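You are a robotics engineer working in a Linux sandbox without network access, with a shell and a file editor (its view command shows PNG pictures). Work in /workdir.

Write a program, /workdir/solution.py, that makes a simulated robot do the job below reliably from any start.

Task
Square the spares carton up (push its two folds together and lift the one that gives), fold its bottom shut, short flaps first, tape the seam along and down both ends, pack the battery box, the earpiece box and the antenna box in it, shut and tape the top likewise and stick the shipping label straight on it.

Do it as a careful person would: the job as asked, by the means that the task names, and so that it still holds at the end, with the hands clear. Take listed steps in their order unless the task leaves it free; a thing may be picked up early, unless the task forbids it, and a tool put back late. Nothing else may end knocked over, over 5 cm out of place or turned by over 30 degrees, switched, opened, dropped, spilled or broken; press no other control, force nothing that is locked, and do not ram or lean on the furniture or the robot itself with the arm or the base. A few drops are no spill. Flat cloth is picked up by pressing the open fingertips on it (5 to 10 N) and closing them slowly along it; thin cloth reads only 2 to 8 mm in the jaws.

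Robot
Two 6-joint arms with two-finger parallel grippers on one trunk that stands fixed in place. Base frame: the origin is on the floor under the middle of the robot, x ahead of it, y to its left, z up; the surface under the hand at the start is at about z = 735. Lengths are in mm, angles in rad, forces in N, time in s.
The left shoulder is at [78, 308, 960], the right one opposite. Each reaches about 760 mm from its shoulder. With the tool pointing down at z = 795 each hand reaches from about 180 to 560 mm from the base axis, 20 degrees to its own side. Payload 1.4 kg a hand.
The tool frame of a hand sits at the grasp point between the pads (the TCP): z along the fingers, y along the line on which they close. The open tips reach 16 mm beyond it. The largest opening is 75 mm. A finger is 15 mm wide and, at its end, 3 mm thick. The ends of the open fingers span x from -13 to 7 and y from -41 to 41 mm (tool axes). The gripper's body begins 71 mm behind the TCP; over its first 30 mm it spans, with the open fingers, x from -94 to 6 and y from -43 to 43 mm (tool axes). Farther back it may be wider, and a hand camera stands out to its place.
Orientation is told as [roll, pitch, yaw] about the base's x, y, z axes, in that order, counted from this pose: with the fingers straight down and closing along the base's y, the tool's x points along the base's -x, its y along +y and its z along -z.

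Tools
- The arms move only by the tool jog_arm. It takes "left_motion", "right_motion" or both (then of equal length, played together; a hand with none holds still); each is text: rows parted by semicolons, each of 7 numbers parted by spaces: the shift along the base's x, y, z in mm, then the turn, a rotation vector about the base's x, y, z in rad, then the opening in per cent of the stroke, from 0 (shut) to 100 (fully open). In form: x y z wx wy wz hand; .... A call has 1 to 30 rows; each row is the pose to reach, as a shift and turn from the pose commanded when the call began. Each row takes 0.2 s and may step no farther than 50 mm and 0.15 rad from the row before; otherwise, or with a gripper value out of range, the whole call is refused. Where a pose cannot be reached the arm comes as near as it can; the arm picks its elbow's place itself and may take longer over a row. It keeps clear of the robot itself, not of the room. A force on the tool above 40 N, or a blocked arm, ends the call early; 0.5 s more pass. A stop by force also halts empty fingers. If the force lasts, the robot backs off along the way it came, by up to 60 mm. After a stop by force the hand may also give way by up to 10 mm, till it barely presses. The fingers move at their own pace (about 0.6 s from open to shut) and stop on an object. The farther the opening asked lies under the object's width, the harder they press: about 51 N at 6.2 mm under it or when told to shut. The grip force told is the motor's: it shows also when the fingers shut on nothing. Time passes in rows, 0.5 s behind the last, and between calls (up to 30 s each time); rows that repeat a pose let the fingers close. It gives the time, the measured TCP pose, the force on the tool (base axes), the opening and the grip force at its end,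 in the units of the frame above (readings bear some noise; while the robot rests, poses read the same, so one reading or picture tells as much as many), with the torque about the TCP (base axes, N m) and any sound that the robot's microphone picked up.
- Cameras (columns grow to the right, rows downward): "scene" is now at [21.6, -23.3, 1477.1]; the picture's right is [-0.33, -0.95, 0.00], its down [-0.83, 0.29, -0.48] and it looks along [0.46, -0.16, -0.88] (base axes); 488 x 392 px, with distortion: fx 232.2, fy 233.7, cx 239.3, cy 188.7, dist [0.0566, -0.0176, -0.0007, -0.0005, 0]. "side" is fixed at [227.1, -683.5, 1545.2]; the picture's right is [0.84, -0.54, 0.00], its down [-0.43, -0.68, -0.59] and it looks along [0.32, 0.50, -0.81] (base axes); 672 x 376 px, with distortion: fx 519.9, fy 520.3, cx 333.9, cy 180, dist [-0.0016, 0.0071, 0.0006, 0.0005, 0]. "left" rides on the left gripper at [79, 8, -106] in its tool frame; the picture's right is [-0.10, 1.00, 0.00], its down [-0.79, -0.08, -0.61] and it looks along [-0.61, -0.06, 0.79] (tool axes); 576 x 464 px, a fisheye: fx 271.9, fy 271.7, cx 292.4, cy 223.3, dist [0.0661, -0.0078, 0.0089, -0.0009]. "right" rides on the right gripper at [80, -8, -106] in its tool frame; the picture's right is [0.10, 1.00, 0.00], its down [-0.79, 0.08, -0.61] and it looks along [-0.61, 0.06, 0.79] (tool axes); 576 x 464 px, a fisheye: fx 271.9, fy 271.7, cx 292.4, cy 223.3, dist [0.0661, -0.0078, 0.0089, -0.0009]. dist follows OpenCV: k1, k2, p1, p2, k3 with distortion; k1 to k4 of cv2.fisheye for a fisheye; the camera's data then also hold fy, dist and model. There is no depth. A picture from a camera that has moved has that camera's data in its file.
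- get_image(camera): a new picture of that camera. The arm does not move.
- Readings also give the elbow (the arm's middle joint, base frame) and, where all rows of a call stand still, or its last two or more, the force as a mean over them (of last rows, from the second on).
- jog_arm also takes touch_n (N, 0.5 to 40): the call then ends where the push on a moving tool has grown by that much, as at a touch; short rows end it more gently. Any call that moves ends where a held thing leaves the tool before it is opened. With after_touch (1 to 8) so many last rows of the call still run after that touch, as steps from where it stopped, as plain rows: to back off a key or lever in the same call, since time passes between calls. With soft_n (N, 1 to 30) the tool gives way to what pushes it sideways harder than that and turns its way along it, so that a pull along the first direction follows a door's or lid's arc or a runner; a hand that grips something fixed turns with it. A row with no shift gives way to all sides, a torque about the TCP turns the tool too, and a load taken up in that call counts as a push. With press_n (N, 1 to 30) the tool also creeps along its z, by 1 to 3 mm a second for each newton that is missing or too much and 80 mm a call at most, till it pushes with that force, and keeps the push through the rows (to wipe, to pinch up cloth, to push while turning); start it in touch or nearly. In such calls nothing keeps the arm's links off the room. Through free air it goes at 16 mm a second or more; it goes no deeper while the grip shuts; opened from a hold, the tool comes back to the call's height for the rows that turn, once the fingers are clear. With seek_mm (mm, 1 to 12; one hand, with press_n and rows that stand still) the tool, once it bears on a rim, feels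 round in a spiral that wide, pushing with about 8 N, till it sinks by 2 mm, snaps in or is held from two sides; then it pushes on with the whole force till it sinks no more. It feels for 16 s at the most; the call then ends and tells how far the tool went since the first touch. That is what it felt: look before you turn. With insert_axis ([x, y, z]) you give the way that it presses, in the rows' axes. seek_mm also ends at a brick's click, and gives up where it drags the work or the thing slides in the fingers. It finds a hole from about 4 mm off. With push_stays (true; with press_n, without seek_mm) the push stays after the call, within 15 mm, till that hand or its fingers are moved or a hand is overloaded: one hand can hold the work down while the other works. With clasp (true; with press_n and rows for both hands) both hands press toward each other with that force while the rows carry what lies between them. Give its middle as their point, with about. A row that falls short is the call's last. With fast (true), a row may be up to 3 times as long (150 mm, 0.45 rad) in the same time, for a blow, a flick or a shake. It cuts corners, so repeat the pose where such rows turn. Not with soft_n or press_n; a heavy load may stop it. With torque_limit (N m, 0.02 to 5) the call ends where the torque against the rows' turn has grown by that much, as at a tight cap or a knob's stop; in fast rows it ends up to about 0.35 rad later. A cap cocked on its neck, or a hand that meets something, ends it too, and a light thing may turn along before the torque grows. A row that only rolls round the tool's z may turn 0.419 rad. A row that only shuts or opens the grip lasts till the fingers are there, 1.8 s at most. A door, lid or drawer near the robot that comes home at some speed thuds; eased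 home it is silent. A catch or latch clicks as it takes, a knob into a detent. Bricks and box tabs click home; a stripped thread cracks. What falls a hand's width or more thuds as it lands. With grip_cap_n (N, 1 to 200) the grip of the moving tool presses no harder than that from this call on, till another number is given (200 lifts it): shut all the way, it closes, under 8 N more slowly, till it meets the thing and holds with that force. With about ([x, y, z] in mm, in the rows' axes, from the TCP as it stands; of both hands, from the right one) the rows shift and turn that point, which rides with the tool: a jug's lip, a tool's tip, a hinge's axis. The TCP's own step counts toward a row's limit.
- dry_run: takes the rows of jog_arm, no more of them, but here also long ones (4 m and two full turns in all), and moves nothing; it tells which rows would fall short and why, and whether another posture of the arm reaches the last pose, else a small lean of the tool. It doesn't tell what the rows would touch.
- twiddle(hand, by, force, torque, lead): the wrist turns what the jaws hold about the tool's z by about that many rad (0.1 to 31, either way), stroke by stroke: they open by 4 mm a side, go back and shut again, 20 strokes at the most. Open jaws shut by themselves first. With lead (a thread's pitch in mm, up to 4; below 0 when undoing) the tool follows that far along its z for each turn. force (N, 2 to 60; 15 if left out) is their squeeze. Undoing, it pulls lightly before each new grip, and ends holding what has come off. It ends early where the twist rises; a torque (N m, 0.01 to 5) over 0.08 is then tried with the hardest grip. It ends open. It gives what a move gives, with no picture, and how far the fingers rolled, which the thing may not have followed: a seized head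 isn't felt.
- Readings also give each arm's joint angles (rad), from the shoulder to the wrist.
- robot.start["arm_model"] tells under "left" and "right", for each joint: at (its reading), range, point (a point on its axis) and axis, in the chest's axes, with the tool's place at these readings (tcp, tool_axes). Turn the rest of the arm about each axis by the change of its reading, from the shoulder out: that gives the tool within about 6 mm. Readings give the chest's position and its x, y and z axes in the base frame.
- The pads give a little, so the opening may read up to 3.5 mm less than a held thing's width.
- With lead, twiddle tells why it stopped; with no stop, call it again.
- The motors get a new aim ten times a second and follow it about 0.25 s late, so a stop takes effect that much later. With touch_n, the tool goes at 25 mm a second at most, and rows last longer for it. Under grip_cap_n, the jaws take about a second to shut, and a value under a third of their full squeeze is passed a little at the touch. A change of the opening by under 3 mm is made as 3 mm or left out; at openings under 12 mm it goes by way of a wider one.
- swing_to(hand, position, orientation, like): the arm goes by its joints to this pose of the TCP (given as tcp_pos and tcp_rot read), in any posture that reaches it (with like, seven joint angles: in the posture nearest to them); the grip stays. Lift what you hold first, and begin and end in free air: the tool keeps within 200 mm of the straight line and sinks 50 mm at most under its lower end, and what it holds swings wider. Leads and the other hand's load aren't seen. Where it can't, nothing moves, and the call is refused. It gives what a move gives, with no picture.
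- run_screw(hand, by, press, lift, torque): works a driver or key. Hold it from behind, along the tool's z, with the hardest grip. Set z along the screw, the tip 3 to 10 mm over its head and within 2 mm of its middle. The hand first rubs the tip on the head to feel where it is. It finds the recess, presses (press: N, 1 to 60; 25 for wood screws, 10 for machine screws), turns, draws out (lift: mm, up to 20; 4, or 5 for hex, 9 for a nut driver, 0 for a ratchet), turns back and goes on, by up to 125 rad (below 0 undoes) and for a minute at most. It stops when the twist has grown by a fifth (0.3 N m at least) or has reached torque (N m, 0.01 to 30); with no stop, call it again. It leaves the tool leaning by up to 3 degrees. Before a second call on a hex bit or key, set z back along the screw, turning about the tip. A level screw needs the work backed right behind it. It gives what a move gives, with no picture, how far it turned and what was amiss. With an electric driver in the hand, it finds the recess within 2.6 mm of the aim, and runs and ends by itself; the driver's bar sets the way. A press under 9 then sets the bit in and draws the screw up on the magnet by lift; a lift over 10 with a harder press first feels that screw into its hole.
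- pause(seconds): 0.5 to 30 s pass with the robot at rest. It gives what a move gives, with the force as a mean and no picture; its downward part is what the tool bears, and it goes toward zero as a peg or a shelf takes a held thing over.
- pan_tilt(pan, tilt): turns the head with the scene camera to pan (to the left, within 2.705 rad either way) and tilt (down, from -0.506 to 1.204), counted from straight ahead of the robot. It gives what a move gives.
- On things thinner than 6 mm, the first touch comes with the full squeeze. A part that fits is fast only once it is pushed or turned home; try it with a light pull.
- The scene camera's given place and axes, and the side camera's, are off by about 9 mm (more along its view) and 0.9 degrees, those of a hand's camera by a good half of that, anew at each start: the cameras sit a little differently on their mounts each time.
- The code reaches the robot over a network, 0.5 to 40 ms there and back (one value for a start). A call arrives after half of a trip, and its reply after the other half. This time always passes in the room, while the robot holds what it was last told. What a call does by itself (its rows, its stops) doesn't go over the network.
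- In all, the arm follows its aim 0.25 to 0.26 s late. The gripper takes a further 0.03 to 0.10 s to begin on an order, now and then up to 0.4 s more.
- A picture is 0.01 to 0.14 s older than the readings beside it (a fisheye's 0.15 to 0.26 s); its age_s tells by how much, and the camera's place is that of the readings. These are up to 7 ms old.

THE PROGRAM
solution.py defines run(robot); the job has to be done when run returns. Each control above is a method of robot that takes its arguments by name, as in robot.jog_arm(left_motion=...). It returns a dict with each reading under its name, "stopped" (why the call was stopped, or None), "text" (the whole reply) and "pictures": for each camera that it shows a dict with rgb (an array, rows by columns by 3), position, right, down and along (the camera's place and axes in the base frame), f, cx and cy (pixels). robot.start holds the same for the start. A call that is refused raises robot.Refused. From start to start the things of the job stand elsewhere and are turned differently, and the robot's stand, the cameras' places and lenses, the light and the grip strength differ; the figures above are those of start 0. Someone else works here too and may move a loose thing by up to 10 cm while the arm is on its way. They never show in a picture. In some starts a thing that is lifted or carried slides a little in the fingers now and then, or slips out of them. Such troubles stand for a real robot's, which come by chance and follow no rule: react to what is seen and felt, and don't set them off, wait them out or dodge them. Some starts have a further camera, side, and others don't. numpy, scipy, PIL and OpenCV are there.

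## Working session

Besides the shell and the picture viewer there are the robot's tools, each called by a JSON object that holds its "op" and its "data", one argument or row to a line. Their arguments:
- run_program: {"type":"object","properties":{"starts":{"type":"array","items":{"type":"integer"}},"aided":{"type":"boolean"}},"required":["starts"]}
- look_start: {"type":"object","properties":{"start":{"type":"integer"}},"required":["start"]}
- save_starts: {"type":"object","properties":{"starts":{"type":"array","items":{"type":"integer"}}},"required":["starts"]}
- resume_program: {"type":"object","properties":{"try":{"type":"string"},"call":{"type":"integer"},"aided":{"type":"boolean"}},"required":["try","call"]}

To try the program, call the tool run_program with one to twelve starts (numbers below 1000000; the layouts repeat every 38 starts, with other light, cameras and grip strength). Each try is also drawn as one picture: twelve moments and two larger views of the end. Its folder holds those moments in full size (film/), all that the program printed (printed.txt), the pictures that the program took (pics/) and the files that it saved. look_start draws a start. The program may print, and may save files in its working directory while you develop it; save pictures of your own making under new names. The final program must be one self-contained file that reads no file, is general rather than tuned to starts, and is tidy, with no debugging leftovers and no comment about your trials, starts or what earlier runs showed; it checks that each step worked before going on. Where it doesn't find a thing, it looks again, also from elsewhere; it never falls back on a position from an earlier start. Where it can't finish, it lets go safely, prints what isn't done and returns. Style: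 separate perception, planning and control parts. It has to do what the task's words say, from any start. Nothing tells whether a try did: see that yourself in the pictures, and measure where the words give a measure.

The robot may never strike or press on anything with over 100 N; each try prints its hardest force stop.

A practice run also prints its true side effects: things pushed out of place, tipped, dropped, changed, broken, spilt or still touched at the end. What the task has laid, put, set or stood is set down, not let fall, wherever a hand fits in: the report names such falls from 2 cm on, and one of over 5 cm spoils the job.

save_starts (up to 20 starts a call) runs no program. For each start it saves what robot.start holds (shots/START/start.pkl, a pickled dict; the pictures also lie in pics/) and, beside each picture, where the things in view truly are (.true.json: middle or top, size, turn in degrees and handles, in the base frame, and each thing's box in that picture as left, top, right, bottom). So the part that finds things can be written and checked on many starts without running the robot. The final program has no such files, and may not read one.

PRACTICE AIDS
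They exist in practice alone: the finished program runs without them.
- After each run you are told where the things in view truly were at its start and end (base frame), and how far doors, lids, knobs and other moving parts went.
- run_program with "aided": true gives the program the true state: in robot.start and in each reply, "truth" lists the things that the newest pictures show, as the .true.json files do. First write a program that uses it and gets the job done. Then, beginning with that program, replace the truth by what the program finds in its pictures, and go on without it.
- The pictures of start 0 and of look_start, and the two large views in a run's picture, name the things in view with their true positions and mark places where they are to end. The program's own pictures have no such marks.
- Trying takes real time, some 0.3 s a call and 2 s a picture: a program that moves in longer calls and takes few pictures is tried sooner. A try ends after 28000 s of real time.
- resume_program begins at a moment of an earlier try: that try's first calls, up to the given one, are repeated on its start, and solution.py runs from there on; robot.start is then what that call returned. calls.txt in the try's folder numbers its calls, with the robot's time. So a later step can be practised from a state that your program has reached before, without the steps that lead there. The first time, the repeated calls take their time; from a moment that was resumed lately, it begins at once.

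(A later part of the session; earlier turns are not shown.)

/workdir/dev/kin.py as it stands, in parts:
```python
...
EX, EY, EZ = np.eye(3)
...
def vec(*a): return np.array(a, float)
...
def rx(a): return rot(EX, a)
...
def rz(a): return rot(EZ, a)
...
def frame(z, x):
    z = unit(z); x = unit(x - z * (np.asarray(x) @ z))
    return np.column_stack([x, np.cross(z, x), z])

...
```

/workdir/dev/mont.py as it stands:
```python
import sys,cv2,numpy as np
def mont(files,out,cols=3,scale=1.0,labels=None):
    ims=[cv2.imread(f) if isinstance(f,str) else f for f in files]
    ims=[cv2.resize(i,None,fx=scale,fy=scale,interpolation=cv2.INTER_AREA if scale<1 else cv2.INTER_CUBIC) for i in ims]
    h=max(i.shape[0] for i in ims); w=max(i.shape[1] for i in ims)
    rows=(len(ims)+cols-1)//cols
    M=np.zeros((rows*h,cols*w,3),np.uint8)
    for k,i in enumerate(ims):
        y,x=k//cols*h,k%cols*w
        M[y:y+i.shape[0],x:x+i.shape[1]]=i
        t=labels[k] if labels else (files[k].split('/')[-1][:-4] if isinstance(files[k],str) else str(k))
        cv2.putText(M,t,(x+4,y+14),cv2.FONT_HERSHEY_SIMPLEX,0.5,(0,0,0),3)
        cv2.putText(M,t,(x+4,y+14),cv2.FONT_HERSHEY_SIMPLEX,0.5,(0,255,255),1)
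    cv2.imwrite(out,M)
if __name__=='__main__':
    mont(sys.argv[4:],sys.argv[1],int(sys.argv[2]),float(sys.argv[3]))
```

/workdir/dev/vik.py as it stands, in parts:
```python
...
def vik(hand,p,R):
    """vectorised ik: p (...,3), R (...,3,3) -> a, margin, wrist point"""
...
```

View /workdir/v/a.png

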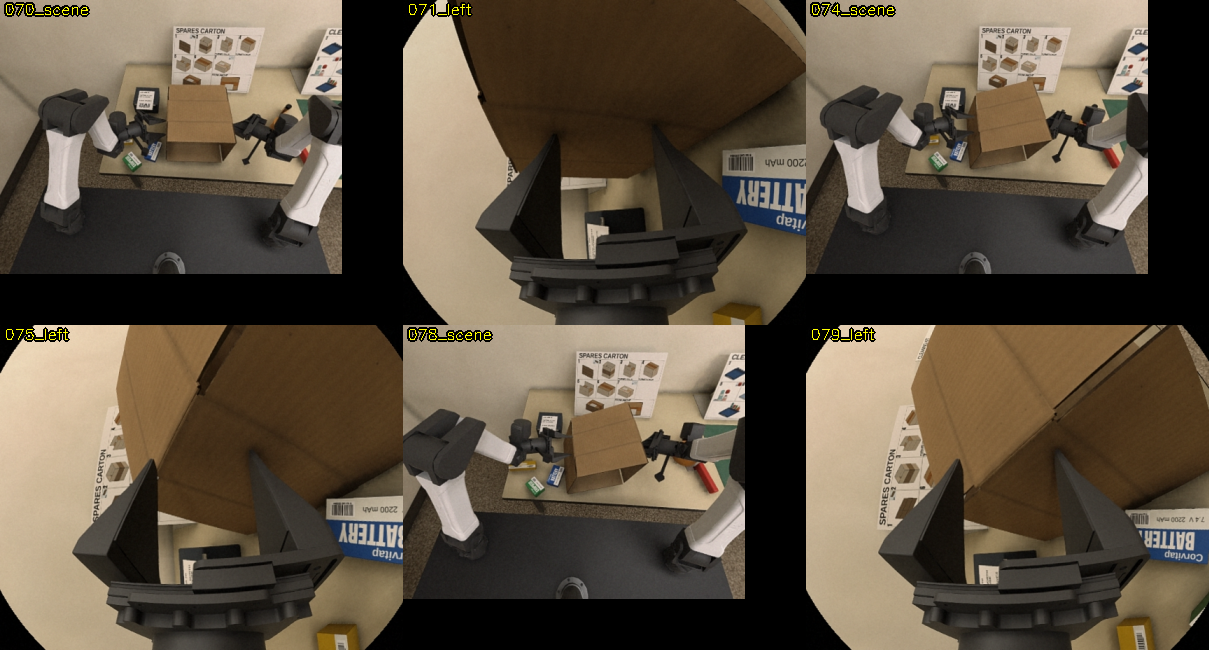

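```bash
cd /workdir; ls; ls dev; cat solution.py; cat dev/ctl.py
```

```text
dev
pics
runs
shots
solution.py
start0
v
__pycache__
cam.py
crop.py
ctl.py
dbg.py
fake.py
gunx.py
job.py
k0.py
kin.py
mont.py
s1.py
s2.py
s3.py
s4.py
s5.py
show.sh
stiff.py
vik.py
vu.py
import sys
sys.path.insert(0,'/workdir/dev')
from job import *
def run(robot):
    robot=Spy(robot); B=Body(robot); restore(B,'024',50); watch(B)
    B.look('scene');B.look('side')
    u=-EY
    RL,RR=B.aim['left'].R,B.aim['right'].R
    for a in range(0,46,5):
        Q=rot(-u,np.radians(a)); h=156*np.sin(np.radians(a))+89*np.cos(np.radians(a))+25
        p=vec(429,-87,735+h)
        B.go(left=tip(p-u*124,Q@RL,push=6*u+0.6*EZ),right=tip(p+u*124,Q@RR,push=-6*u+0.6*EZ),step=8,turn=0.04)
        say(robot,a); log(B.force('left'),B.force('right'),tip_of(B,'left'),tip_of(B,'right'),np.degrees(rotvec(B.pose('left')[1]@(Q@RL).T)))
        if a in(0,10,20): B.look('scene'); B.look('left')
import numpy as np
from kin import *
from cam import View

HANDS = ('left', 'right')
STIFFNESS = vec(80, 80, 80, 10, 10, 10) * 1000.0     # N mm / rad
NONE = np.zeros(3)

class Aim:
    """Where a hand is to be (p, R), its opening, and the force it is to exert there."""
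    def __init__(self, p=None, R=None, grip=None, push=None):
        self.p, self.R, self.grip, self.push = p, R, grip, push
    def after(self, last):
        return Aim(*(getattr(last, k) if getattr(self, k) is None else getattr(self, k) for k in ('p', 'R', 'grip', 'push')))

class Body:
    def __init__(self, robot):
        self.robot = robot
        self.state = robot.start
        self.cmd = {h: self.pose(h) for h in HANDS}
        self.aim = {h: Aim(*self.pose(h), min(100.0, self.state[h + '_width'] / 0.749), NONE) for h in HANDS}
        self.load = {h: (0.0, NONE) for h in HANDS}       # weight in N and its middle in tool axes
        self.trim = {h: np.zeros(6) for h in HANDS}
        self.point = {h: NONE for h in HANDS}             # where the push acts, in tool axes

    def pose(self, hand):
        return np.array(self.state[hand + '_tcp_pos'], float), from_rpy(self.state[hand + '_tcp_rot'])
    def width(self, hand): return self.state[hand + '_width']
    def joints(self, hand): return ik(hand, *self.pose(hand))[0]

    def wrench(self, hand):
        """What the hand exerts, from how far its joints are bent off their aim."""
        a = self.joints(hand)
        torque = STIFFNESS * (ik(hand, *self.cmd[hand])[0] - a)
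        return np.linalg.solve(jacobian(hand, a).T, torque)

    def force(self, hand):
        a = self.joints(hand)
        weight, middle = self.load[hand]
        J = jacobian(hand, a)
        torque = STIFFNESS * (ik(hand, *self.cmd[hand])[0] - a) - J.T @ np.r_[weight * EZ, np.cross(self.pose(hand)[1] @ middle, weight * EZ)]
        w = vec(1, 1, 1, 6, 6, 6)
        at = J[:3] + np.cross(J[3:].T, self.pose(hand)[1] @ self.point[hand]).T
        return np.linalg.lstsq(at.T * w[:, None], torque * w, rcond=None)[0]

    def look(self, camera):
        return View(self.robot.get_image(camera=camera)['pictures'][camera])

    def command(self, hand, aim):
        a, margin = ik(hand, aim.p, aim.R)
        if margin < -0.003:
            raise RuntimeError('%s out of reach %s %s %.2f' % (hand, aim.p, np.degrees(a), margin))
        weight, middle = self.load[hand]
        wrench = np.r_[aim.push + weight * EZ, np.cross(aim.R @ middle, weight * EZ) + np.cross(aim.R @ self.point[hand], aim.push)]
        a = a + jacobian(hand, a).T @ wrench / STIFFNESS + self.trim[hand]
        return fk(hand, np.clip(a, LIMIT_LO + vec(0, 0, 0.25, 0, 0, 0) + 0.01, LIMIT_HI - 0.01))

    def play(self, aims, **options):
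        """aims: hand -> list of Aim, one for each 0.2 s; long steps are split."""
        n = max(len(r) for r in aims.values())
        rows = {h: [] for h in aims}
        last = {h: self.cmd[h] for h in aims}
        for i in range(n):
            now = {h: r[min(i, len(r) - 1)] for h, r in aims.items()}
            goal = {h: self.command(h, now[h]) for h in aims}
            parts = 1 + int(max(max(np.linalg.norm(goal[h][0] - last[h][0]) / 48,
                                    np.linalg.norm(rotvec(goal[h][1] @ last[h][1].T)) / 0.145) for h in aims))
            for h in aims:
                rows[h] += [(*between(last[h], goal[h], k / parts), now[h]) for k in range(1, parts + 1)]
            last = goal
        for i in range(0, len(rows[h]), 30):
            args = {}
            for h, r in rows.items():
                p0, R0 = self.cmd[h]
                args[h + '_motion'] = '; '.join('%.2f %.2f %.2f %.4f %.4f %.4f %.1f' % (
                    *(p - p0), *rotvec(R @ R0.T), aim.grip) for p, R, aim in r[i:i + 30])
            self.state = self.robot.jog_arm(**args, **options)
            cut = self.state['stopped'] or any('out of reach' in k for k in self.state)
            for h, r in rows.items():
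                p, R, aim = r[i:i + 30][-1]
                self.cmd[h] = self.pose(h) if cut else (p, R)
                self.aim[h] = Aim(*self.pose(h), aim.grip, NONE) if cut else aim
            if cut:
                return False
        return True

    def go(self, left=None, right=None, step=35.0, turn=0.13, ramp=4.0, **options):
        """Straight moves through lists of Aim; the two hands' lists run in step."""
        ways = {h: [w] if isinstance(w, Aim) else list(w) for h, w in zip(HANDS, (left, right)) if w is not None}
        last = {h: self.aim[h] for h in ways}
        rows = {h: [] for h in ways}
        for i in range(max(len(w) for w in ways.values())):
            goal = {h: w[min(i, len(w) - 1)].after(last[h]) for h, w in ways.items()}
            n = 1 + int(0.999 * max(max(np.linalg.norm(goal[h].p - last[h].p) / step,
                                        np.linalg.norm(rotvec(goal[h].R @ last[h].R.T)) / turn,
                                        np.linalg.norm(goal[h].push - last[h].push) / ramp) for h in ways))
            for h in ways:
                a, b = last[h], goal[h]
                rows[h] += [Aim(*between((a.p, a.R), (b.p, b.R), k / n), b.grip, a.push + (b.push - a.push) * k / n)
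                            for k in range(1, n + 1)]
            last = goal
        return self.play(rows, **options)

    def travel(self, left=None, right=None, step=45.0, turn=0.14):
        """Goes through lists of Aim along straight lines in joint space."""
        ways = {h: [w] if isinstance(w, Aim) else list(w) for h, w in zip(HANDS, (left, right)) if w is not None}
        rows = {}
        for h, way in ways.items():
            last, rows[h] = self.aim[h], []
            for goal in way:
                goal = goal.after(last)
                self.command(h, goal)
                a0, a1 = ik(h, last.p, last.R)[0], ik(h, goal.p, goal.R)[0]
                fine = [fk(h, a0 + (a1 - a0) * k / 10) for k in range(11)]
                n = 1 + int(10 * max(max(np.linalg.norm(b[0] - a[0]) / step, np.linalg.norm(rotvec(b[1] @ a[1].T)) / turn)
                                     for a, b in zip(fine, fine[1:])))
                rows[h] += [Aim(*fk(h, a0 + (a1 - a0) * k / n), goal.grip, NONE) for k in range(1, n + 1)]
                last = rows[h][-1]
        return self.play(rows)

    def jaws(self, left=None, right=None, **options):
        return self.go(*(None if g is None else Aim(grip=g) for g in (left, right)), **options)
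```

```bash
cd /workdir; cat dev/kin.py dev/dbg.py dev/job.py dev/cam.py; cat dev/show.sh
```

```text
import numpy as np
from scipy.spatial.transform import Rotation as Rot

EX, EY, EZ = np.eye(3)
DOWN = np.diag([-1.0, 1.0, -1.0])          # tool axes with the fingers straight down
AHEAD = np.array([[0, 0, 1.0], [0, 1, 0], [-1, 0, 0]])
BASE = {'left': np.array([60.0, 300.0, 960.0]), 'right': np.array([60.0, -300.0, 960.0])}
LIMIT_LO = np.array([-2.58, -1.535, -1.535, -1.535, -1.535, -2.059])
LIMIT_HI = np.array([2.58, 2.059, 1.483, 1.535, 1.535, 2.059])
UPPER, FORE, FORE_BEND = 264.0, np.hypot(245, 60), np.arctan2(60, 245)

def vec(*a): return np.array(a, float)
def unit(v): return np.asarray(v, float) / np.linalg.norm(v)
def rot(axis, angle): return Rot.from_rotvec(unit(axis) * angle).as_matrix()
def rx(a): return rot(EX, a)
def ry(a): return rot(EY, a)
def rz(a): return rot(EZ, a)
def rotvec(R): return Rot.from_matrix(R).as_rotvec()
def from_rpy(rpy): return Rot.from_euler('xyz', rpy).as_matrix() @ DOWN
def to_rpy(R): return Rot.from_matrix(R @ DOWN).as_euler('xyz')

def frame(z, x):
    z = unit(z); x = unit(x - z * (np.asarray(x) @ z))
    return np.column_stack([x, np.cross(z, x), z])

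def joints_of(hand, q):
    s = 1 if hand == 'right' else -1
    return vec(s * q[0], q[1], q[3] - np.pi / 2, q[4], s * (q[5] - np.pi / 2), s * q[6])

def readings_of(hand, a):
    s = 1 if hand == 'right' else -1
    return [s * a[0], a[1], 0.0, a[2] + np.pi / 2, a[3], s * a[4] + np.pi / 2, s * a[5]]

def chain(hand, a):
    R = rz(a[0]); pts = [BASE[hand] + R @ vec(20, 0, 0)]
    for turn, link in ((ry(a[1]), (0, 0, 264)), (ry(a[2]), (245, 0, 60)), (ry(a[3]), (74, 0, 0)),
                       (rz(-a[4]) @ rx(a[5]), (166.3, 0, -44))):
        R = R @ turn
        pts.append(pts[-1] + R @ vec(*link))
    return pts, R @ AHEAD

def fk(hand, a):
    pts, R = chain(hand, a)
    return pts[-1], R

def ik(hand, p, R):
    """Joint angles and the least margin to a limit in rad (below 0: out of reach)."""
    w = p - 166.3 * R[:, 2] - 44 * R[:, 0] - BASE[hand]
    a0 = np.arctan2(w[1], w[0])
    M = rz(-a0) @ R @ AHEAD.T
    a4 = -np.arcsin(np.clip(M[1, 0], -1, 1))
    pitch = np.arctan2(-M[2, 0], M[0, 0])
    a5 = np.arctan2(-M[1, 2], M[1, 1])
    r = np.hypot(w[0], w[1]) - 20 - 74 * np.cos(pitch)
    h = w[2] + 74 * np.sin(pitch)
    d = np.hypot(r, h)
    c = (d * d - UPPER ** 2 - FORE ** 2) / (2 * UPPER * FORE)
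    bend = np.arccos(np.clip(c, -1, 1))
    a1 = np.arctan2(r, h) - np.arctan2(FORE * np.sin(bend), UPPER + FORE * np.cos(bend))
    a2 = bend - np.pi / 2 + FORE_BEND
    a = vec(a0, a1, a2, pitch - a1 - a2, a4, a5)
    margin = min((a - LIMIT_LO).min(), (LIMIT_HI - a).min(), (UPPER + FORE - 8 - d) / 100)
    return a, margin

def jacobian(hand, a):
    """6 x 6: shift of the TCP in mm and turn in rad for a unit turn of each joint."""
    pts, _ = chain(hand, a)
    R1 = rz(a[0]); R4 = R1 @ ry(a[1] + a[2] + a[3])
    axes = [EZ, R1 @ EY, R1 @ EY, R1 @ EY, -R4 @ EZ, R4 @ rz(-a[4]) @ EX]
    at = [BASE[hand], pts[0], pts[1], pts[2], pts[3], pts[3]]
    return np.column_stack([np.r_[np.cross(z, pts[-1] - o), z] for z, o in zip(axes, at)])

def between(a, b, share):
    return a[0] + (b[0] - a[0]) * share, Rot.from_rotvec(rotvec(b[1] @ a[1].T) * share).as_matrix() @ a[1]
import pickle,os,sys,json,time,traceback,numpy as np
np.set_printoptions(precision=1,suppress=True,linewidth=200)
_f=None
def log(*a):
    global _f
    if _f is None: _f=open('log.txt','a')
    print(*a,file=_f,flush=True)
class Spy:
    """dev wrapper: logs every call"""
    def __init__(s,robot):
        s._r=robot; s.start=robot.start; s.Refused=robot.Refused; s.n=0; s.truth={}; s.hist=open('hist.pkl','ab'); s.last=robot.start
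        s._t(robot.start); s.t0=time.time()
    def _t(s,r):
        for t in r.get('truth') or []: s.truth[t['name']]=t
    def __getattr__(s,name):
        f=getattr(s._r,name)
        def g(**kw):
            s.n+=1
            try: r=f(**kw)
            except s.Refused as e:
                log('#%d %s REFUSED %s'%(s.n,name,e)); raise
            s._t(r)
            if r.get('truth'): s.last=r
            pickle.dump((s.n,name,kw,{k:v for k,v in r.items() if k!='pictures'}),s.hist); s.hist.flush()
            if name!='get_image':
                hs=[h for h in('left','right') if h+'_motion' in kw or kw.get('hand')==h]
                o={k:v for k,v in kw.items() if 'motion' not in k}
                known=('stopped','text','t','truth','pictures','chest position','chest axes','head pan, tilt')
                ex={k:v for k,v in r.items() if k not in known and not any(k==h+x for h in('left','right') for x in('_tcp_pos','_tcp_rot','_wrist_force','_torque','_width','_grip_force','_joint angles','_elbow','_mean force'," joints allow a turn about the tool's z of"))}
                log('#%d t%.0f'%(s.n,r.get('t',0)),name if name!='jog_arm' else '',o or '',*['%s %s F%s w%.1f'%(h[0].upper(),np.array(r[h+'_tcp_pos']).round().astype(int),np.array(r[h+'_wrist_force']).round().astype(int),r[h+'_width']) for h in hs if h+'_tcp_pos' in r],'STOP '+str(r['stopped']) if r.get('stopped') else '',ex or '')
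            else: log('#%d pic %s'%(s.n,kw['camera']))
            return r
        return g
    def carton(s,tag=''):
        T=s.truth
        log(tag,'CARTON',{k.replace('spares carton','').replace(' flap','').strip():(t.get('now') if 'now' in t else (t.get('centre',t.get('top')),t.get('yaw'),t.get('tilt'))) for k,t in T.items() if 'carton' in k})
    def brief(s,tag=''):
        T=s.truth; g=lambda k:T.get('spares carton '+k,{}).get('now','?')
        c=T.get('spares carton',{})
        log('   ',tag,'carton',c.get('centre'),c.get('yaw'),c.get('tilt'),'wall',g('left wall'),g('right wall'),'bot LRFB',[g(k+' bottom flap') for k in('left','right','front','back')],'top',[g(k+' top flap') for k in('left','right','front','back')])
def keep(B,extra=None):
    """remember the controller state after this call, for resume"""
    pickle.dump((B.robot.n,np.array(B.state['left_tcp_pos']+B.state['right_tcp_pos']),B.state['t'],{k:v for k,v in B.__dict__.items() if k not in('robot','state')},B.robot.truth,extra),open('keep.pkl','ab'))
def restore(B,run,call):
    import glob
    f=open(glob.glob('/workdir/runs/'+run+'*')[0]+'/keep.pkl','rb'); got=None
    while True:
        try: k=pickle.load(f)
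        except EOFError: break
        if k[0]<=call: got=k
    B.__dict__.update(got[3]); B.robot.truth={**got[4],**B.robot.truth}; B.robot.n=call
    if 'left_tcp_pos' in B.state: log('restore err',np.abs(got[1]-np.array(B.state['left_tcp_pos']+B.state['right_tcp_pos'])).max())
    return got[5]
def watch(B):
    old=B.play
    def play(*a,**k):
        r=old(*a,**k); d=B.__dict__.pop('play'); keep(B); B.play=d; return r
    B.play=play
from dbg import *
from ctl import *
TABLE=735.0
def tip(p,R,**k): return Aim(p-16*R[:,2],R,**k)
def tip_of(B,h):
    p,R=B.pose(h); return p+16*R[:,2]
def truth_carton(robot):
    """centre and axes (u,v,w) from the live truth"""
    T={t['name']:t for t in robot.last.get('truth') or []}
    g=lambda k:vec(*T['spares carton'+k]['centre']) if 'spares carton'+k in T else None
    W=[T[k] for k in T if k.endswith('wall')]
    if not W: return None
    v=-unit(T['spares carton left wall']['axis'] if 'spares carton left wall' in T else W[0]['axis'])
    t=np.radians(W[0]['now'] if 'back' not in W[0]['name'] else 180-W[0]['now']); d=86.75*vec(np.cos(t),np.sin(t))
    P=[(g(k),q) for k,q in(('',-d),(' back wall',d),(' left wall',(-121.75,0)),(' right wall',(121.75,0))) if g(k) is not None]
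    if len(P)<2: return None
    X=np.array([p for p,_ in P]); Q=np.array([(q[0],0,q[1]) for _,q in P])
    R=Rot.align_vectors(np.r_[X-X.mean(0),[200*v]],np.r_[Q-Q.mean(0),[200*EY]])[0].as_matrix()
    return X.mean(0)-R@Q.mean(0),R
def say(robot,tag):
    k=truth_carton(robot); T=robot.truth; g=lambda k:T.get('spares carton '+k,{}).get('now','?')
    s='?' if k is None else 'o %s u %s v %s'%(k[0].round(),(k[1][:,0]*100).round().astype(int),(k[1][:,1]*100).round().astype(int))
    log('   ',tag,s,'wall',g('left wall'),'bot',*[g(k+' bottom flap') for k in('left','right','front','back')],'top',*[g(k+' top flap') for k in('left','right','front','back')])
def clasp_tool(n,m,beta,roll):
    z=np.cos(np.radians(beta))*n+np.sin(np.radians(beta))*m
    return z
import numpy as np, cv2
from kin import *

class View:
    """One picture with its camera: maps between pixels and the base frame."""
    def __init__(self, pic):
        self.rgb = pic.get('rgb')
        self.pos = np.array(pic['position'], float)
        u, _, vt = np.linalg.svd(np.column_stack([pic['right'], pic['down'], pic['along']]))
        self.R = u @ vt
        self.f = vec(pic['f'], pic.get('fy', pic['f']))
        self.c = vec(pic['cx'], pic['cy'])
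        self.dist = np.array(pic.get('dist', np.zeros(5)), float)
        self.fisheye = pic.get('model') == 'fisheye'

    def project(self, pts):
        pts = np.asarray(pts, float)
        q = (pts.reshape(-1, 3) - self.pos) @ self.R
        k = self.dist
        if self.fisheye:
            r = np.hypot(q[:, 0], q[:, 1]) + 1e-9
            t = np.minimum(np.arctan2(r, q[:, 2]), 1.7)
            t2 = t * t
            xy = q[:, :2] * (t * (1 + t2 * (k[0] + t2 * (k[1] + t2 * (k[2] + t2 * k[3])))) / r)[:, None]
        else:
            xy = q[:, :2] / np.maximum(q[:, 2:], 1e-3)
            x, y = xy.T
            r2 = np.minimum(x * x + y * y, 3.5)
            g = 1 + r2 * (k[0] + r2 * (k[1] + r2 * k[4]))
            xy = np.column_stack([x * g + 2 * k[2] * x * y + k[3] * (r2 + 2 * x * x),
                                  y * g + k[2] * (r2 + 2 * y * y) + 2 * k[3] * x * y])
        return (xy * self.f + self.c).reshape(pts.shape[:-1] + (2,))

    def rays(self, px):
        px = np.asarray(px, float)
        xy = (px.reshape(-1, 2) - self.c) / self.f
        k = self.dist
        if self.fisheye:
            d = np.hypot(*xy.T) + 1e-9
            t = d.copy()
            for _ in range(12):
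                t2 = t * t
                t = d / (1 + t2 * (k[0] + t2 * (k[1] + t2 * (k[2] + t2 * k[3]))))
            q = np.column_stack([xy * (np.sin(t) / d)[:, None], np.cos(t)])
        else:
            xy = cv2.undistortPoints(xy[:, None], np.eye(3), k)[:, 0]
            q = np.column_stack([xy, np.ones(len(xy))])
            q /= np.linalg.norm(q, axis=1)[:, None]
        return (q @ self.R.T).reshape(px.shape[:-1] + (3,))

    def on_plane(self, px, z, normal=EZ):
        d = self.rays(px)
        return self.pos + d * ((z - self.pos @ normal) / (d @ normal))[..., None]

    def sample(self, pts, image=None):
        px = self.project(pts).astype(np.float32)
        return cv2.remap(self.rgb if image is None else image, px[..., 0], px[..., 1], cv2.INTER_LINEAR)
#!/bin/bash
# show.sh [npics cols scale] : log of the last try + montage of its last pictures
d=$(ls -d runs/* | sort | tail -1)
grep -v " pic " $d/log.txt | cut -c1-${W:-170} | paste -sd' ' | sed 's/ #/\n#/g; s/  */ /g' | tail -${N:-50}
[ -n "$1" ] && python3 dev/mont.py v/a.png $2 $3 $(ls $d/pics/*${C}.png | tail -$1)
```

```bash
cd /workdir; cat runs/025*/log.txt | cut -c1-200 | head -24; cat dev/vik.py; cat dev/s4.py
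```

```text
restore err 0.30000000000001137
#51 pic scene
#52 pic side
#53 t69   L [418  51 849] F[ 1  6 -3] w66.9 R [ 426 -228  849] F[ 2 -6 -2] w0.0  
    0 o [452. -86. 843.] u [   3 -100    0] v [100   3  -2] wall 88.3
[ 1.  -7.1  1.2] [-1.7  6.4 -0.3] [426.3  38.1 845.3] [ 434.9 -215.1  846.2] [ 0.4  1.  -0.3]
#54 pic scene
#55 pic left
#56 t70   L [417  51 862] F[-3  7  2] w66.9 R [ 425 -228  864] F[ 1 -7 -2] w0.0  
    5 o [450. -86. 854.] u [   3 -100    2] v [ 99   3 -10] wall 87.0
[ 1.  -7.2  0.9] [-2.1  6.5 -0.2] [424.7  38.  856.9] [ 434.  -215.1  860.3] [ 0.5  0.7 -0.5]
#57 t71   L [414  41 885] F[-1  2 -2] w66.9 R [ 415 -217  877] F[ 1 -2 -4] w0.0  
    10 o [434. -79. 851.] u [ 13 -96  25] v [99 13  0] wall 59.9
[-0.2 -1.7  0.4] [-2.   1.6  0.4] [420.5  27.4 879.7] [ 422.9 -203.3  872.8] [-0.8 -1.  -2.5]
#58 pic scene
#59 pic left
#60 t72   L [414  39 900] F[-1  1 -1] w66.9 R [ 413 -214  891] F[ 2 -2 -2] w0.0  
    15 o [434. -76. 856.] u [ 13 -95  30] v [99 13  0] wall 58.3
[-0.2 -0.6  0. ] [-0.5  1.4  0.6] [420.6  25.2 894.7] [ 420.4 -200.8  887. ] [-1.3 -1.5 -3. ]
#61 t74   L [414  38 912] F[2 0 2] w66.9 R [ 414 -215  903] F[ 0 -1 -1] w0.0  
    20 o [434. -74. 858.] u [ 13 -94  31] v [99 13  0] wall 58.4
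[-0.3  0.3  0.2] [-0.2  1.6  0.5] [420.2  23.9 905.9] [ 421.  -201.1  898.2] [-1.6 -1.3 -3.2]
#62 pic scene
#63 pic left
import numpy as np
from kin import *
def vik(hand,p,R):
    """vectorised ik: p (...,3), R (...,3,3) -> a, margin, wrist point"""
    R=np.broadcast_to(R,p.shape+(3,))
    w0=p-166.3*R[...,2]-44*R[...,0]; w=w0-BASE[hand]
    a0=np.arctan2(w[...,1],w[...,0]); c,s=np.cos(a0)[...,None],np.sin(a0)[...,None]
    N=R@AHEAD.T
    M0=c*N[...,0,:]+s*N[...,1,:]; M1=-s*N[...,0,:]+c*N[...,1,:]; M2=N[...,2,:]
    a4=-np.arcsin(np.clip(M1[...,0],-1,1)); pitch=np.arctan2(-M2[...,0],M0[...,0]); a5=np.arctan2(-M1[...,2],M1[...,1])
    r=np.hypot(w[...,0],w[...,1])-20-74*np.cos(pitch); h=w[...,2]+74*np.sin(pitch); d=np.hypot(r,h)
    bend=np.arccos(np.clip((d*d-UPPER**2-FORE**2)/(2*UPPER*FORE),-1,1))
    a1=np.arctan2(r,h)-np.arctan2(FORE*np.sin(bend),UPPER+FORE*np.cos(bend)); a2=bend-np.pi/2+FORE_BEND
    a=np.stack([a0,a1,a2,pitch-a1-a2,a4,a5],-1)
    m=np.minimum(np.minimum((a-LIMIT_LO).min(-1),(LIMIT_HI-a).min(-1)),(UPPER+FORE-8-d)/100)
    def plat(q,rad): return (np.hypot(np.maximum(q[...,0]-168,0),np.maximum(q[...,2]-893,0))-rad)/100
    m=np.minimum(m,plat(w0,50)); m=np.minimum(m,plat(p+79*R[...,0]-106*R[...,2],30)); m=np.minimum(m,plat(p-94*R[...,0]-90*R[...,2],20))
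    return a,m,w0
def balls(hand,a,p,R):
    """spheres (…,n,3) and radii covering arm and gripper"""
    c,s=np.cos(a[...,0]),np.sin(a[...,0]); rad=np.stack([c,s,0*c],-1)
    def pl(t,x,z): return rad*(x*np.cos(t)+z*np.sin(t))[...,None]+EZ*(-x*np.sin(t)+z*np.cos(t))[...,None]
    sh=BASE[hand]+20*rad; el=sh+pl(a[...,1],0,264); t=a[...,1]+a[...,2]
    f0=el+pl(t,40,55); wr=el+pl(t,245,60)
    P=[sh+(el-sh)*k for k in(.2,.4,.6,.8,1)]+[f0+(wr-f0)*k for k in(0,.25,.5,.75,1)]; r=[40]*5+[36]*4+[40]
    for q,rr in(((-44,0,-200),42),((-44,0,-150),42),((-66,0,-90),45),((-22,0,-90),45),((79,0,-106),25),((30,0,-120),12),((-20,0,-45),25),((-4,0,-12),14)):
        P.append(p+R@vec(*q)); r.append(rr)
    return np.stack(P,-2),np.array(r,float)
def gap(A,ra,Bq,rb):
    return (np.linalg.norm(A[...,:,None,:]-Bq[...,None,:,:],axis=-1)-ra[:,None]-rb).min((-1,-2))
GUNB=np.array([(140,-49.5,0,28),(100,-25,0,30),(31,7.5,0,60),(-45,-17,0,20),(-80,-17,0,20),(-115,-17,0,20),(-140,-17,0,20)],float)
from vik import *
import itertools
np.set_printoptions(precision=2,suppress=True,linewidth=220)
PTS=np.array([(x,y,z,0) for x in(-94,6) for y in(-43,43) for z in(-71,-101)]+[(79,0,-106,25),(-44,0,-166,45)],float)
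def cands(hand,u):
    n=u if hand=='left' else -u; v=np.cross(EZ,u); out=[];par=[]
    for a0 in range(-20,61,10):
        m=rot(-u,np.radians(a0))@v
        for b in range(20,71,10):
            z=np.cos(np.radians(b))*n+np.sin(np.radians(b))*m
            R=frame(z,np.cross(-u,m))
            for r in range(-120,121,15):
                Q=R@rz(np.radians(r))
                if (-((PTS[:,:3]-vec(0,0,16))@Q.T)@n-PTS[:,3]).min()>10: out.append(Q);par.append((a0,b,r))
    return np.array(out),par,n
def best(hand,yaw,c0,c1):
    u=rz(np.radians(yaw))@EX; Q,par,n=cands(hand,u); M=np.full(len(Q),9.)
    for k in range(7):
        R=rot(-u,np.pi/2*k/6)@Q; c=c0+(c1-c0)*k/6; c[2]=c0[2]+(c1[2]-c0[2])*min(1,k/3)+15*np.sin(k/6*np.pi)
        tip=c-n*124
        M=np.minimum(M,vik(hand,tip-16*R[...,2],R)[1])
        M=np.minimum(M,((tip[2]+R[:,2,:]@(PTS[:,:3]-vec(0,0,16)).T-PTS[:,3]).min(1)-735)/60)
    i=M.argmax(); return '%.2f%s'%(M[i],par[i])
for yaw in(-90,-75,-60):
  for yc in(-60,-120):
    for x0,x1 in((420,420),(460,460),(480,400),(520,420),(520,360)):
        print(yaw,yc,x0,x1,*[best(h,yaw,vec(x0,yc,z0),vec(x1,yc,z1)) for z0,z1 in((824,896),(860,850)) for h in('left','right')])
```

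```bash
cd /workdir; ls runs/025*/ runs/025*/pics runs/025*/film; python3 dev/mont.py v/a.png 2 1 $(ls runs/025*/pics/*.png | head -4)
```

```text
runs/025_start14/:
calls.txt
film
film.png
hist.pkl
keep.pkl
log.txt
pics
printed.txt
solution.py

runs/025_start14/film:
00_50s.png
01_61s.png
02_61s.png
03_67s.png
04_68s.png
05_69s.png
06_69s.png
07_71s.png
08_74s.png
09_80s.png
10_80s.png
11_80s.png

runs/025_start14/pics:
067_scene.json
067_scene.png
068_side.json
068_side.png
070_scene.json
070_scene.png
071_left.json
071_left.png
074_scene.json
074_scene.png
075_left.json
075_left.png
078_scene.json
078_scene.png
079_left.json
079_left.png
```

View /workdir/v/a.png

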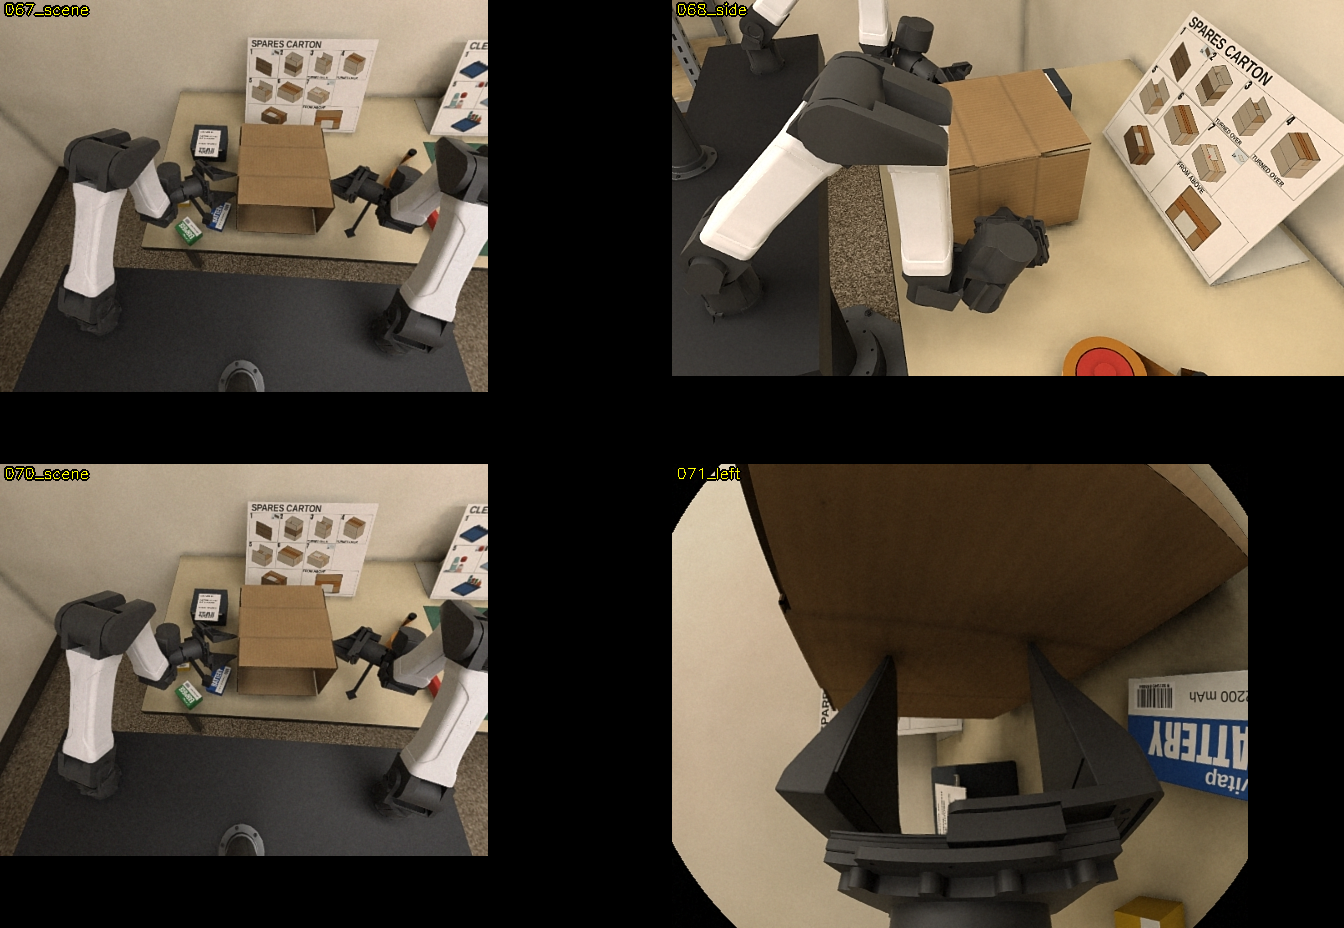

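```bash
cd /workdir; cat > dev/grip.py <<'E'
import numpy as np
from kin import *
def box_gap(q,lo,hi):
    d=np.maximum(np.array(lo)-q,q-np.array(hi)); return np.linalg.norm(np.maximum(d,0),axis=-1)+np.minimum(d.max(-1),0)
def hand_gap(q,opening):
    """distance of points (tool axes) from the hand"""
    x,y,z=q[...,0],np.abs(q[...,1])-opening/2,q[...,2]
    finger=np.max([z-16,-71-z,x-7,(-13-x-(16-z)*0.93)*0.73,-y,(y-3-(16-z)*0.5)*0.89,y-34],0)
    body=box_gap(q,(-94,-48,-105),(6,48,-71))
    wrist=np.hypot(np.hypot(x+44,q[...,1]),np.maximum(z+125,0)+np.maximum(-215-z,0))-42
    cam=np.minimum(np.linalg.norm(q-vec(79,0,-106),axis=-1)-25,box_gap(q,(0,-12,-135),(79,12,-105)))
    return np.minimum(np.minimum(finger,body),np.minimum(wrist,cam))
HULL=np.array([(x,y,z,0) for x in(-94,6) for y in(-48,48) for z in(-71,-105)]+[(79,0,-106,25),(-44,0,-166,45),(-44,0,-215,45),(7,0,16,0),(-13,0,16,0)],float)
def tube(v0=-133,v1=133,step=12):
    P=[]
    for v in np.arange(v0,v1+1,step):
        P+=[(u,v,w) for u in np.linspace(-122,122,21) for w in(-87,87)]+[(u,v,w) for u in(-122,122) for w in np.linspace(-87,87,15)]
    return np.array(P,float)
E
cat > dev/s6.py <<'E'
from vik import *
from grip import *
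import itertools
np.set_printoptions(precision=2,suppress=True,linewidth=220)
T=tube(-133,-60)
G=[]
for name,n,along,off,S in(('L',EX,EZ,-122,(-40,-20,0,20,40)),('R',EX,EZ,122,(-40,-20,0,20,40)),('U',EZ,EX,87,(-70,-35,0,35,70))):
    for s in S:
      for t in range(-60,61,10):
        for roll in(1,-1):
            z=np.cos(np.radians(t))*EY-np.sin(np.radians(t))*along
            R=frame(z,roll*np.cross(n,z)); p=n*off+along*s+EY*(-133+14)
            if hand_gap((T-p)@R,30).min()>5: G.append((name,s,t,roll,p,R))
print(len(G))
P=np.array([g[4] for g in G]); Rr=np.array([g[5] for g in G])
def margin(hand,yaw,a,x,y):
    C=rz(np.radians(yaw))@rx(-np.radians(a)); c=vec(x,y,735+133*np.sin(np.radians(a))+89*np.cos(np.radians(a)))
    p=c+P@C.T; R=C@Rr
    m=vik(hand,p,R)[1]
    low=(p[:,2,None]+R[:,2,:]@HULL[:,:3].T-HULL[:,3]).min(1)-735
    return np.minimum(m,low/100)
YAW=np.arange(-150,1,15); A=np.arange(0,91,15)
for hand in('left','right'):
  for (x0,y0),(x1,y1) in(((450,-90),(470,-130)),((520,-160),(490,-190))):
    M=np.array([[margin(hand,yw,a,x0+(x1-x0)*a/90,y0+(y1-y0)*a/90) for yw in YAW] for a in A])  # a,yaw,g
    for y_start in(-90,None):
      for y_end in(-30,None):
        best=np.full(M.shape[1:],-9.)
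        if y_start is None: best=M[0].copy()
        else: best[YAW==y_start]=M[0][YAW==y_start]
        for i in range(len(A)):
            if i: best=np.minimum(best,M[i])
            for _ in range(len(YAW)):
                best[1:]=np.maximum(best[1:],np.minimum(best[:-1],M[i][1:])); best[:-1]=np.maximum(best[:-1],np.minimum(best[1:],M[i][:-1]))
        e=best.max(0) if y_end is None else best[YAW==y_end][0]
        o=np.argsort(-e)[:3]
        print(hand,x0,y_start,y_end,*['%.2f%s y0 %d y1 %d;'%(e[k],G[k][:4],YAW[M[0,:,k].argmax()],YAW[M[-1,:,k].argmax()]) for k in o])
E
cd dev; python3 s6.py
```

```text
204
left 450 -90 -30 -0.21('U', -35, -50, 1) y0 -135 y1 -15; -0.22('U', -35, -60, 1) y0 -135 y1 -30; -0.22('L', 0, 60, 1) y0 -45 y1 0;
left 450 -90 None -0.21('U', -35, -50, 1) y0 -135 y1 -15; -0.22('U', -35, -60, 1) y0 -135 y1 -30; -0.22('L', 0, 60, 1) y0 -45 y1 0;
left 450 None -30 -0.00('U', -70, -30, 1) y0 -150 y1 -15; -0.01('U', -70, -50, 1) y0 -135 y1 -30; -0.07('U', -35, -50, 1) y0 -135 y1 -15;
left 450 None None -0.00('U', -70, -30, 1) y0 -150 y1 -15; -0.01('U', -70, -50, 1) y0 -135 y1 -30; -0.07('U', -35, -50, 1) y0 -135 y1 -15;
left 520 -90 -30 0.10('U', -35, -60, 1) y0 -45 y1 -30; 0.03('U', -70, -50, 1) y0 -135 y1 -30; 0.01('U', -70, -60, 1) y0 -120 y1 -30;
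left 520 -90 None 0.10('U', -35, -60, 1) y0 -45 y1 -30; 0.03('U', -70, -50, 1) y0 -135 y1 -30; 0.01('U', -70, -60, 1) y0 -120 y1 -30;
left 520 None -30 0.23('U', -35, -60, 1) y0 -45 y1 -30; 0.22('U', -70, -50, 1) y0 -135 y1 -30; 0.14('U', -70, -60, 1) y0 -120 y1 -30;
left 520 None None 0.23('U', -35, -60, 1) y0 -45 y1 -30; 0.22('U', -70, -50, 1) y0 -135 y1 -30; 0.14('U', -70, -60, 1) y0 -120 y1 -30;
right 450 -90 -30 -0.22('U', 0, -20, -1) y0 0 y1 -30; -0.22('U', 35, -20, -1) y0 0 y1 -30; -0.22('U', -35, -20, -1) y0 -90 y1 -30;
right 450 -90 None -0.14('L', 0, 20, -1) y0 -15 y1 0; -0.14('R', 0, 20, -1) y0 -45 y1 -150; -0.22('U', 0, -20, -1) y0 0 y1 -30;
right 450 None -30 -0.07('U', -35, -30, 1) y0 0 y1 0; -0.12('L', 20, 0, -1) y0 -105 y1 0; -0.15('L', 0, 0, -1) y0 -105 y1 0;
right 450 None None 0.12('U', -35, 30, -1) y0 -135 y1 -150; 0.12('U', 35, -30, 1) y0 0 y1 0; 0.10('R', 20, 10, -1) y0 -45 y1 -150;
right 520 -90 -30 -0.01('U', -35, -20, -1) y0 -90 y1 -30; -0.10('U', 0, -20, -1) y0 -105 y1 -30; -0.11('U', -35, -10, -1) y0 -105 y1 -30;
right 520 -90 None 0.05('L', 20, 10, -1) y0 -105 y1 0; 0.05('L', 0, 10, -1) y0 -120 y1 0; 0.03('L', -20, 20, -1) y0 -120 y1 0;
right 520 None -30 0.11('U', -35, -40, 1) y0 0 y1 0; 0.11('U', -35, -30, 1) y0 0 y1 0; 0.09('U', -70, -30, 1) y0 0 y1 0;
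right 520 None None 0.22('U', -35, 30, -1) y0 -135 y1 -150; 0.18('U', 35, -30, 1) y0 -15 y1 0; 0.17('U', 35, 40, -1) y0 -150 y1 -150;
```

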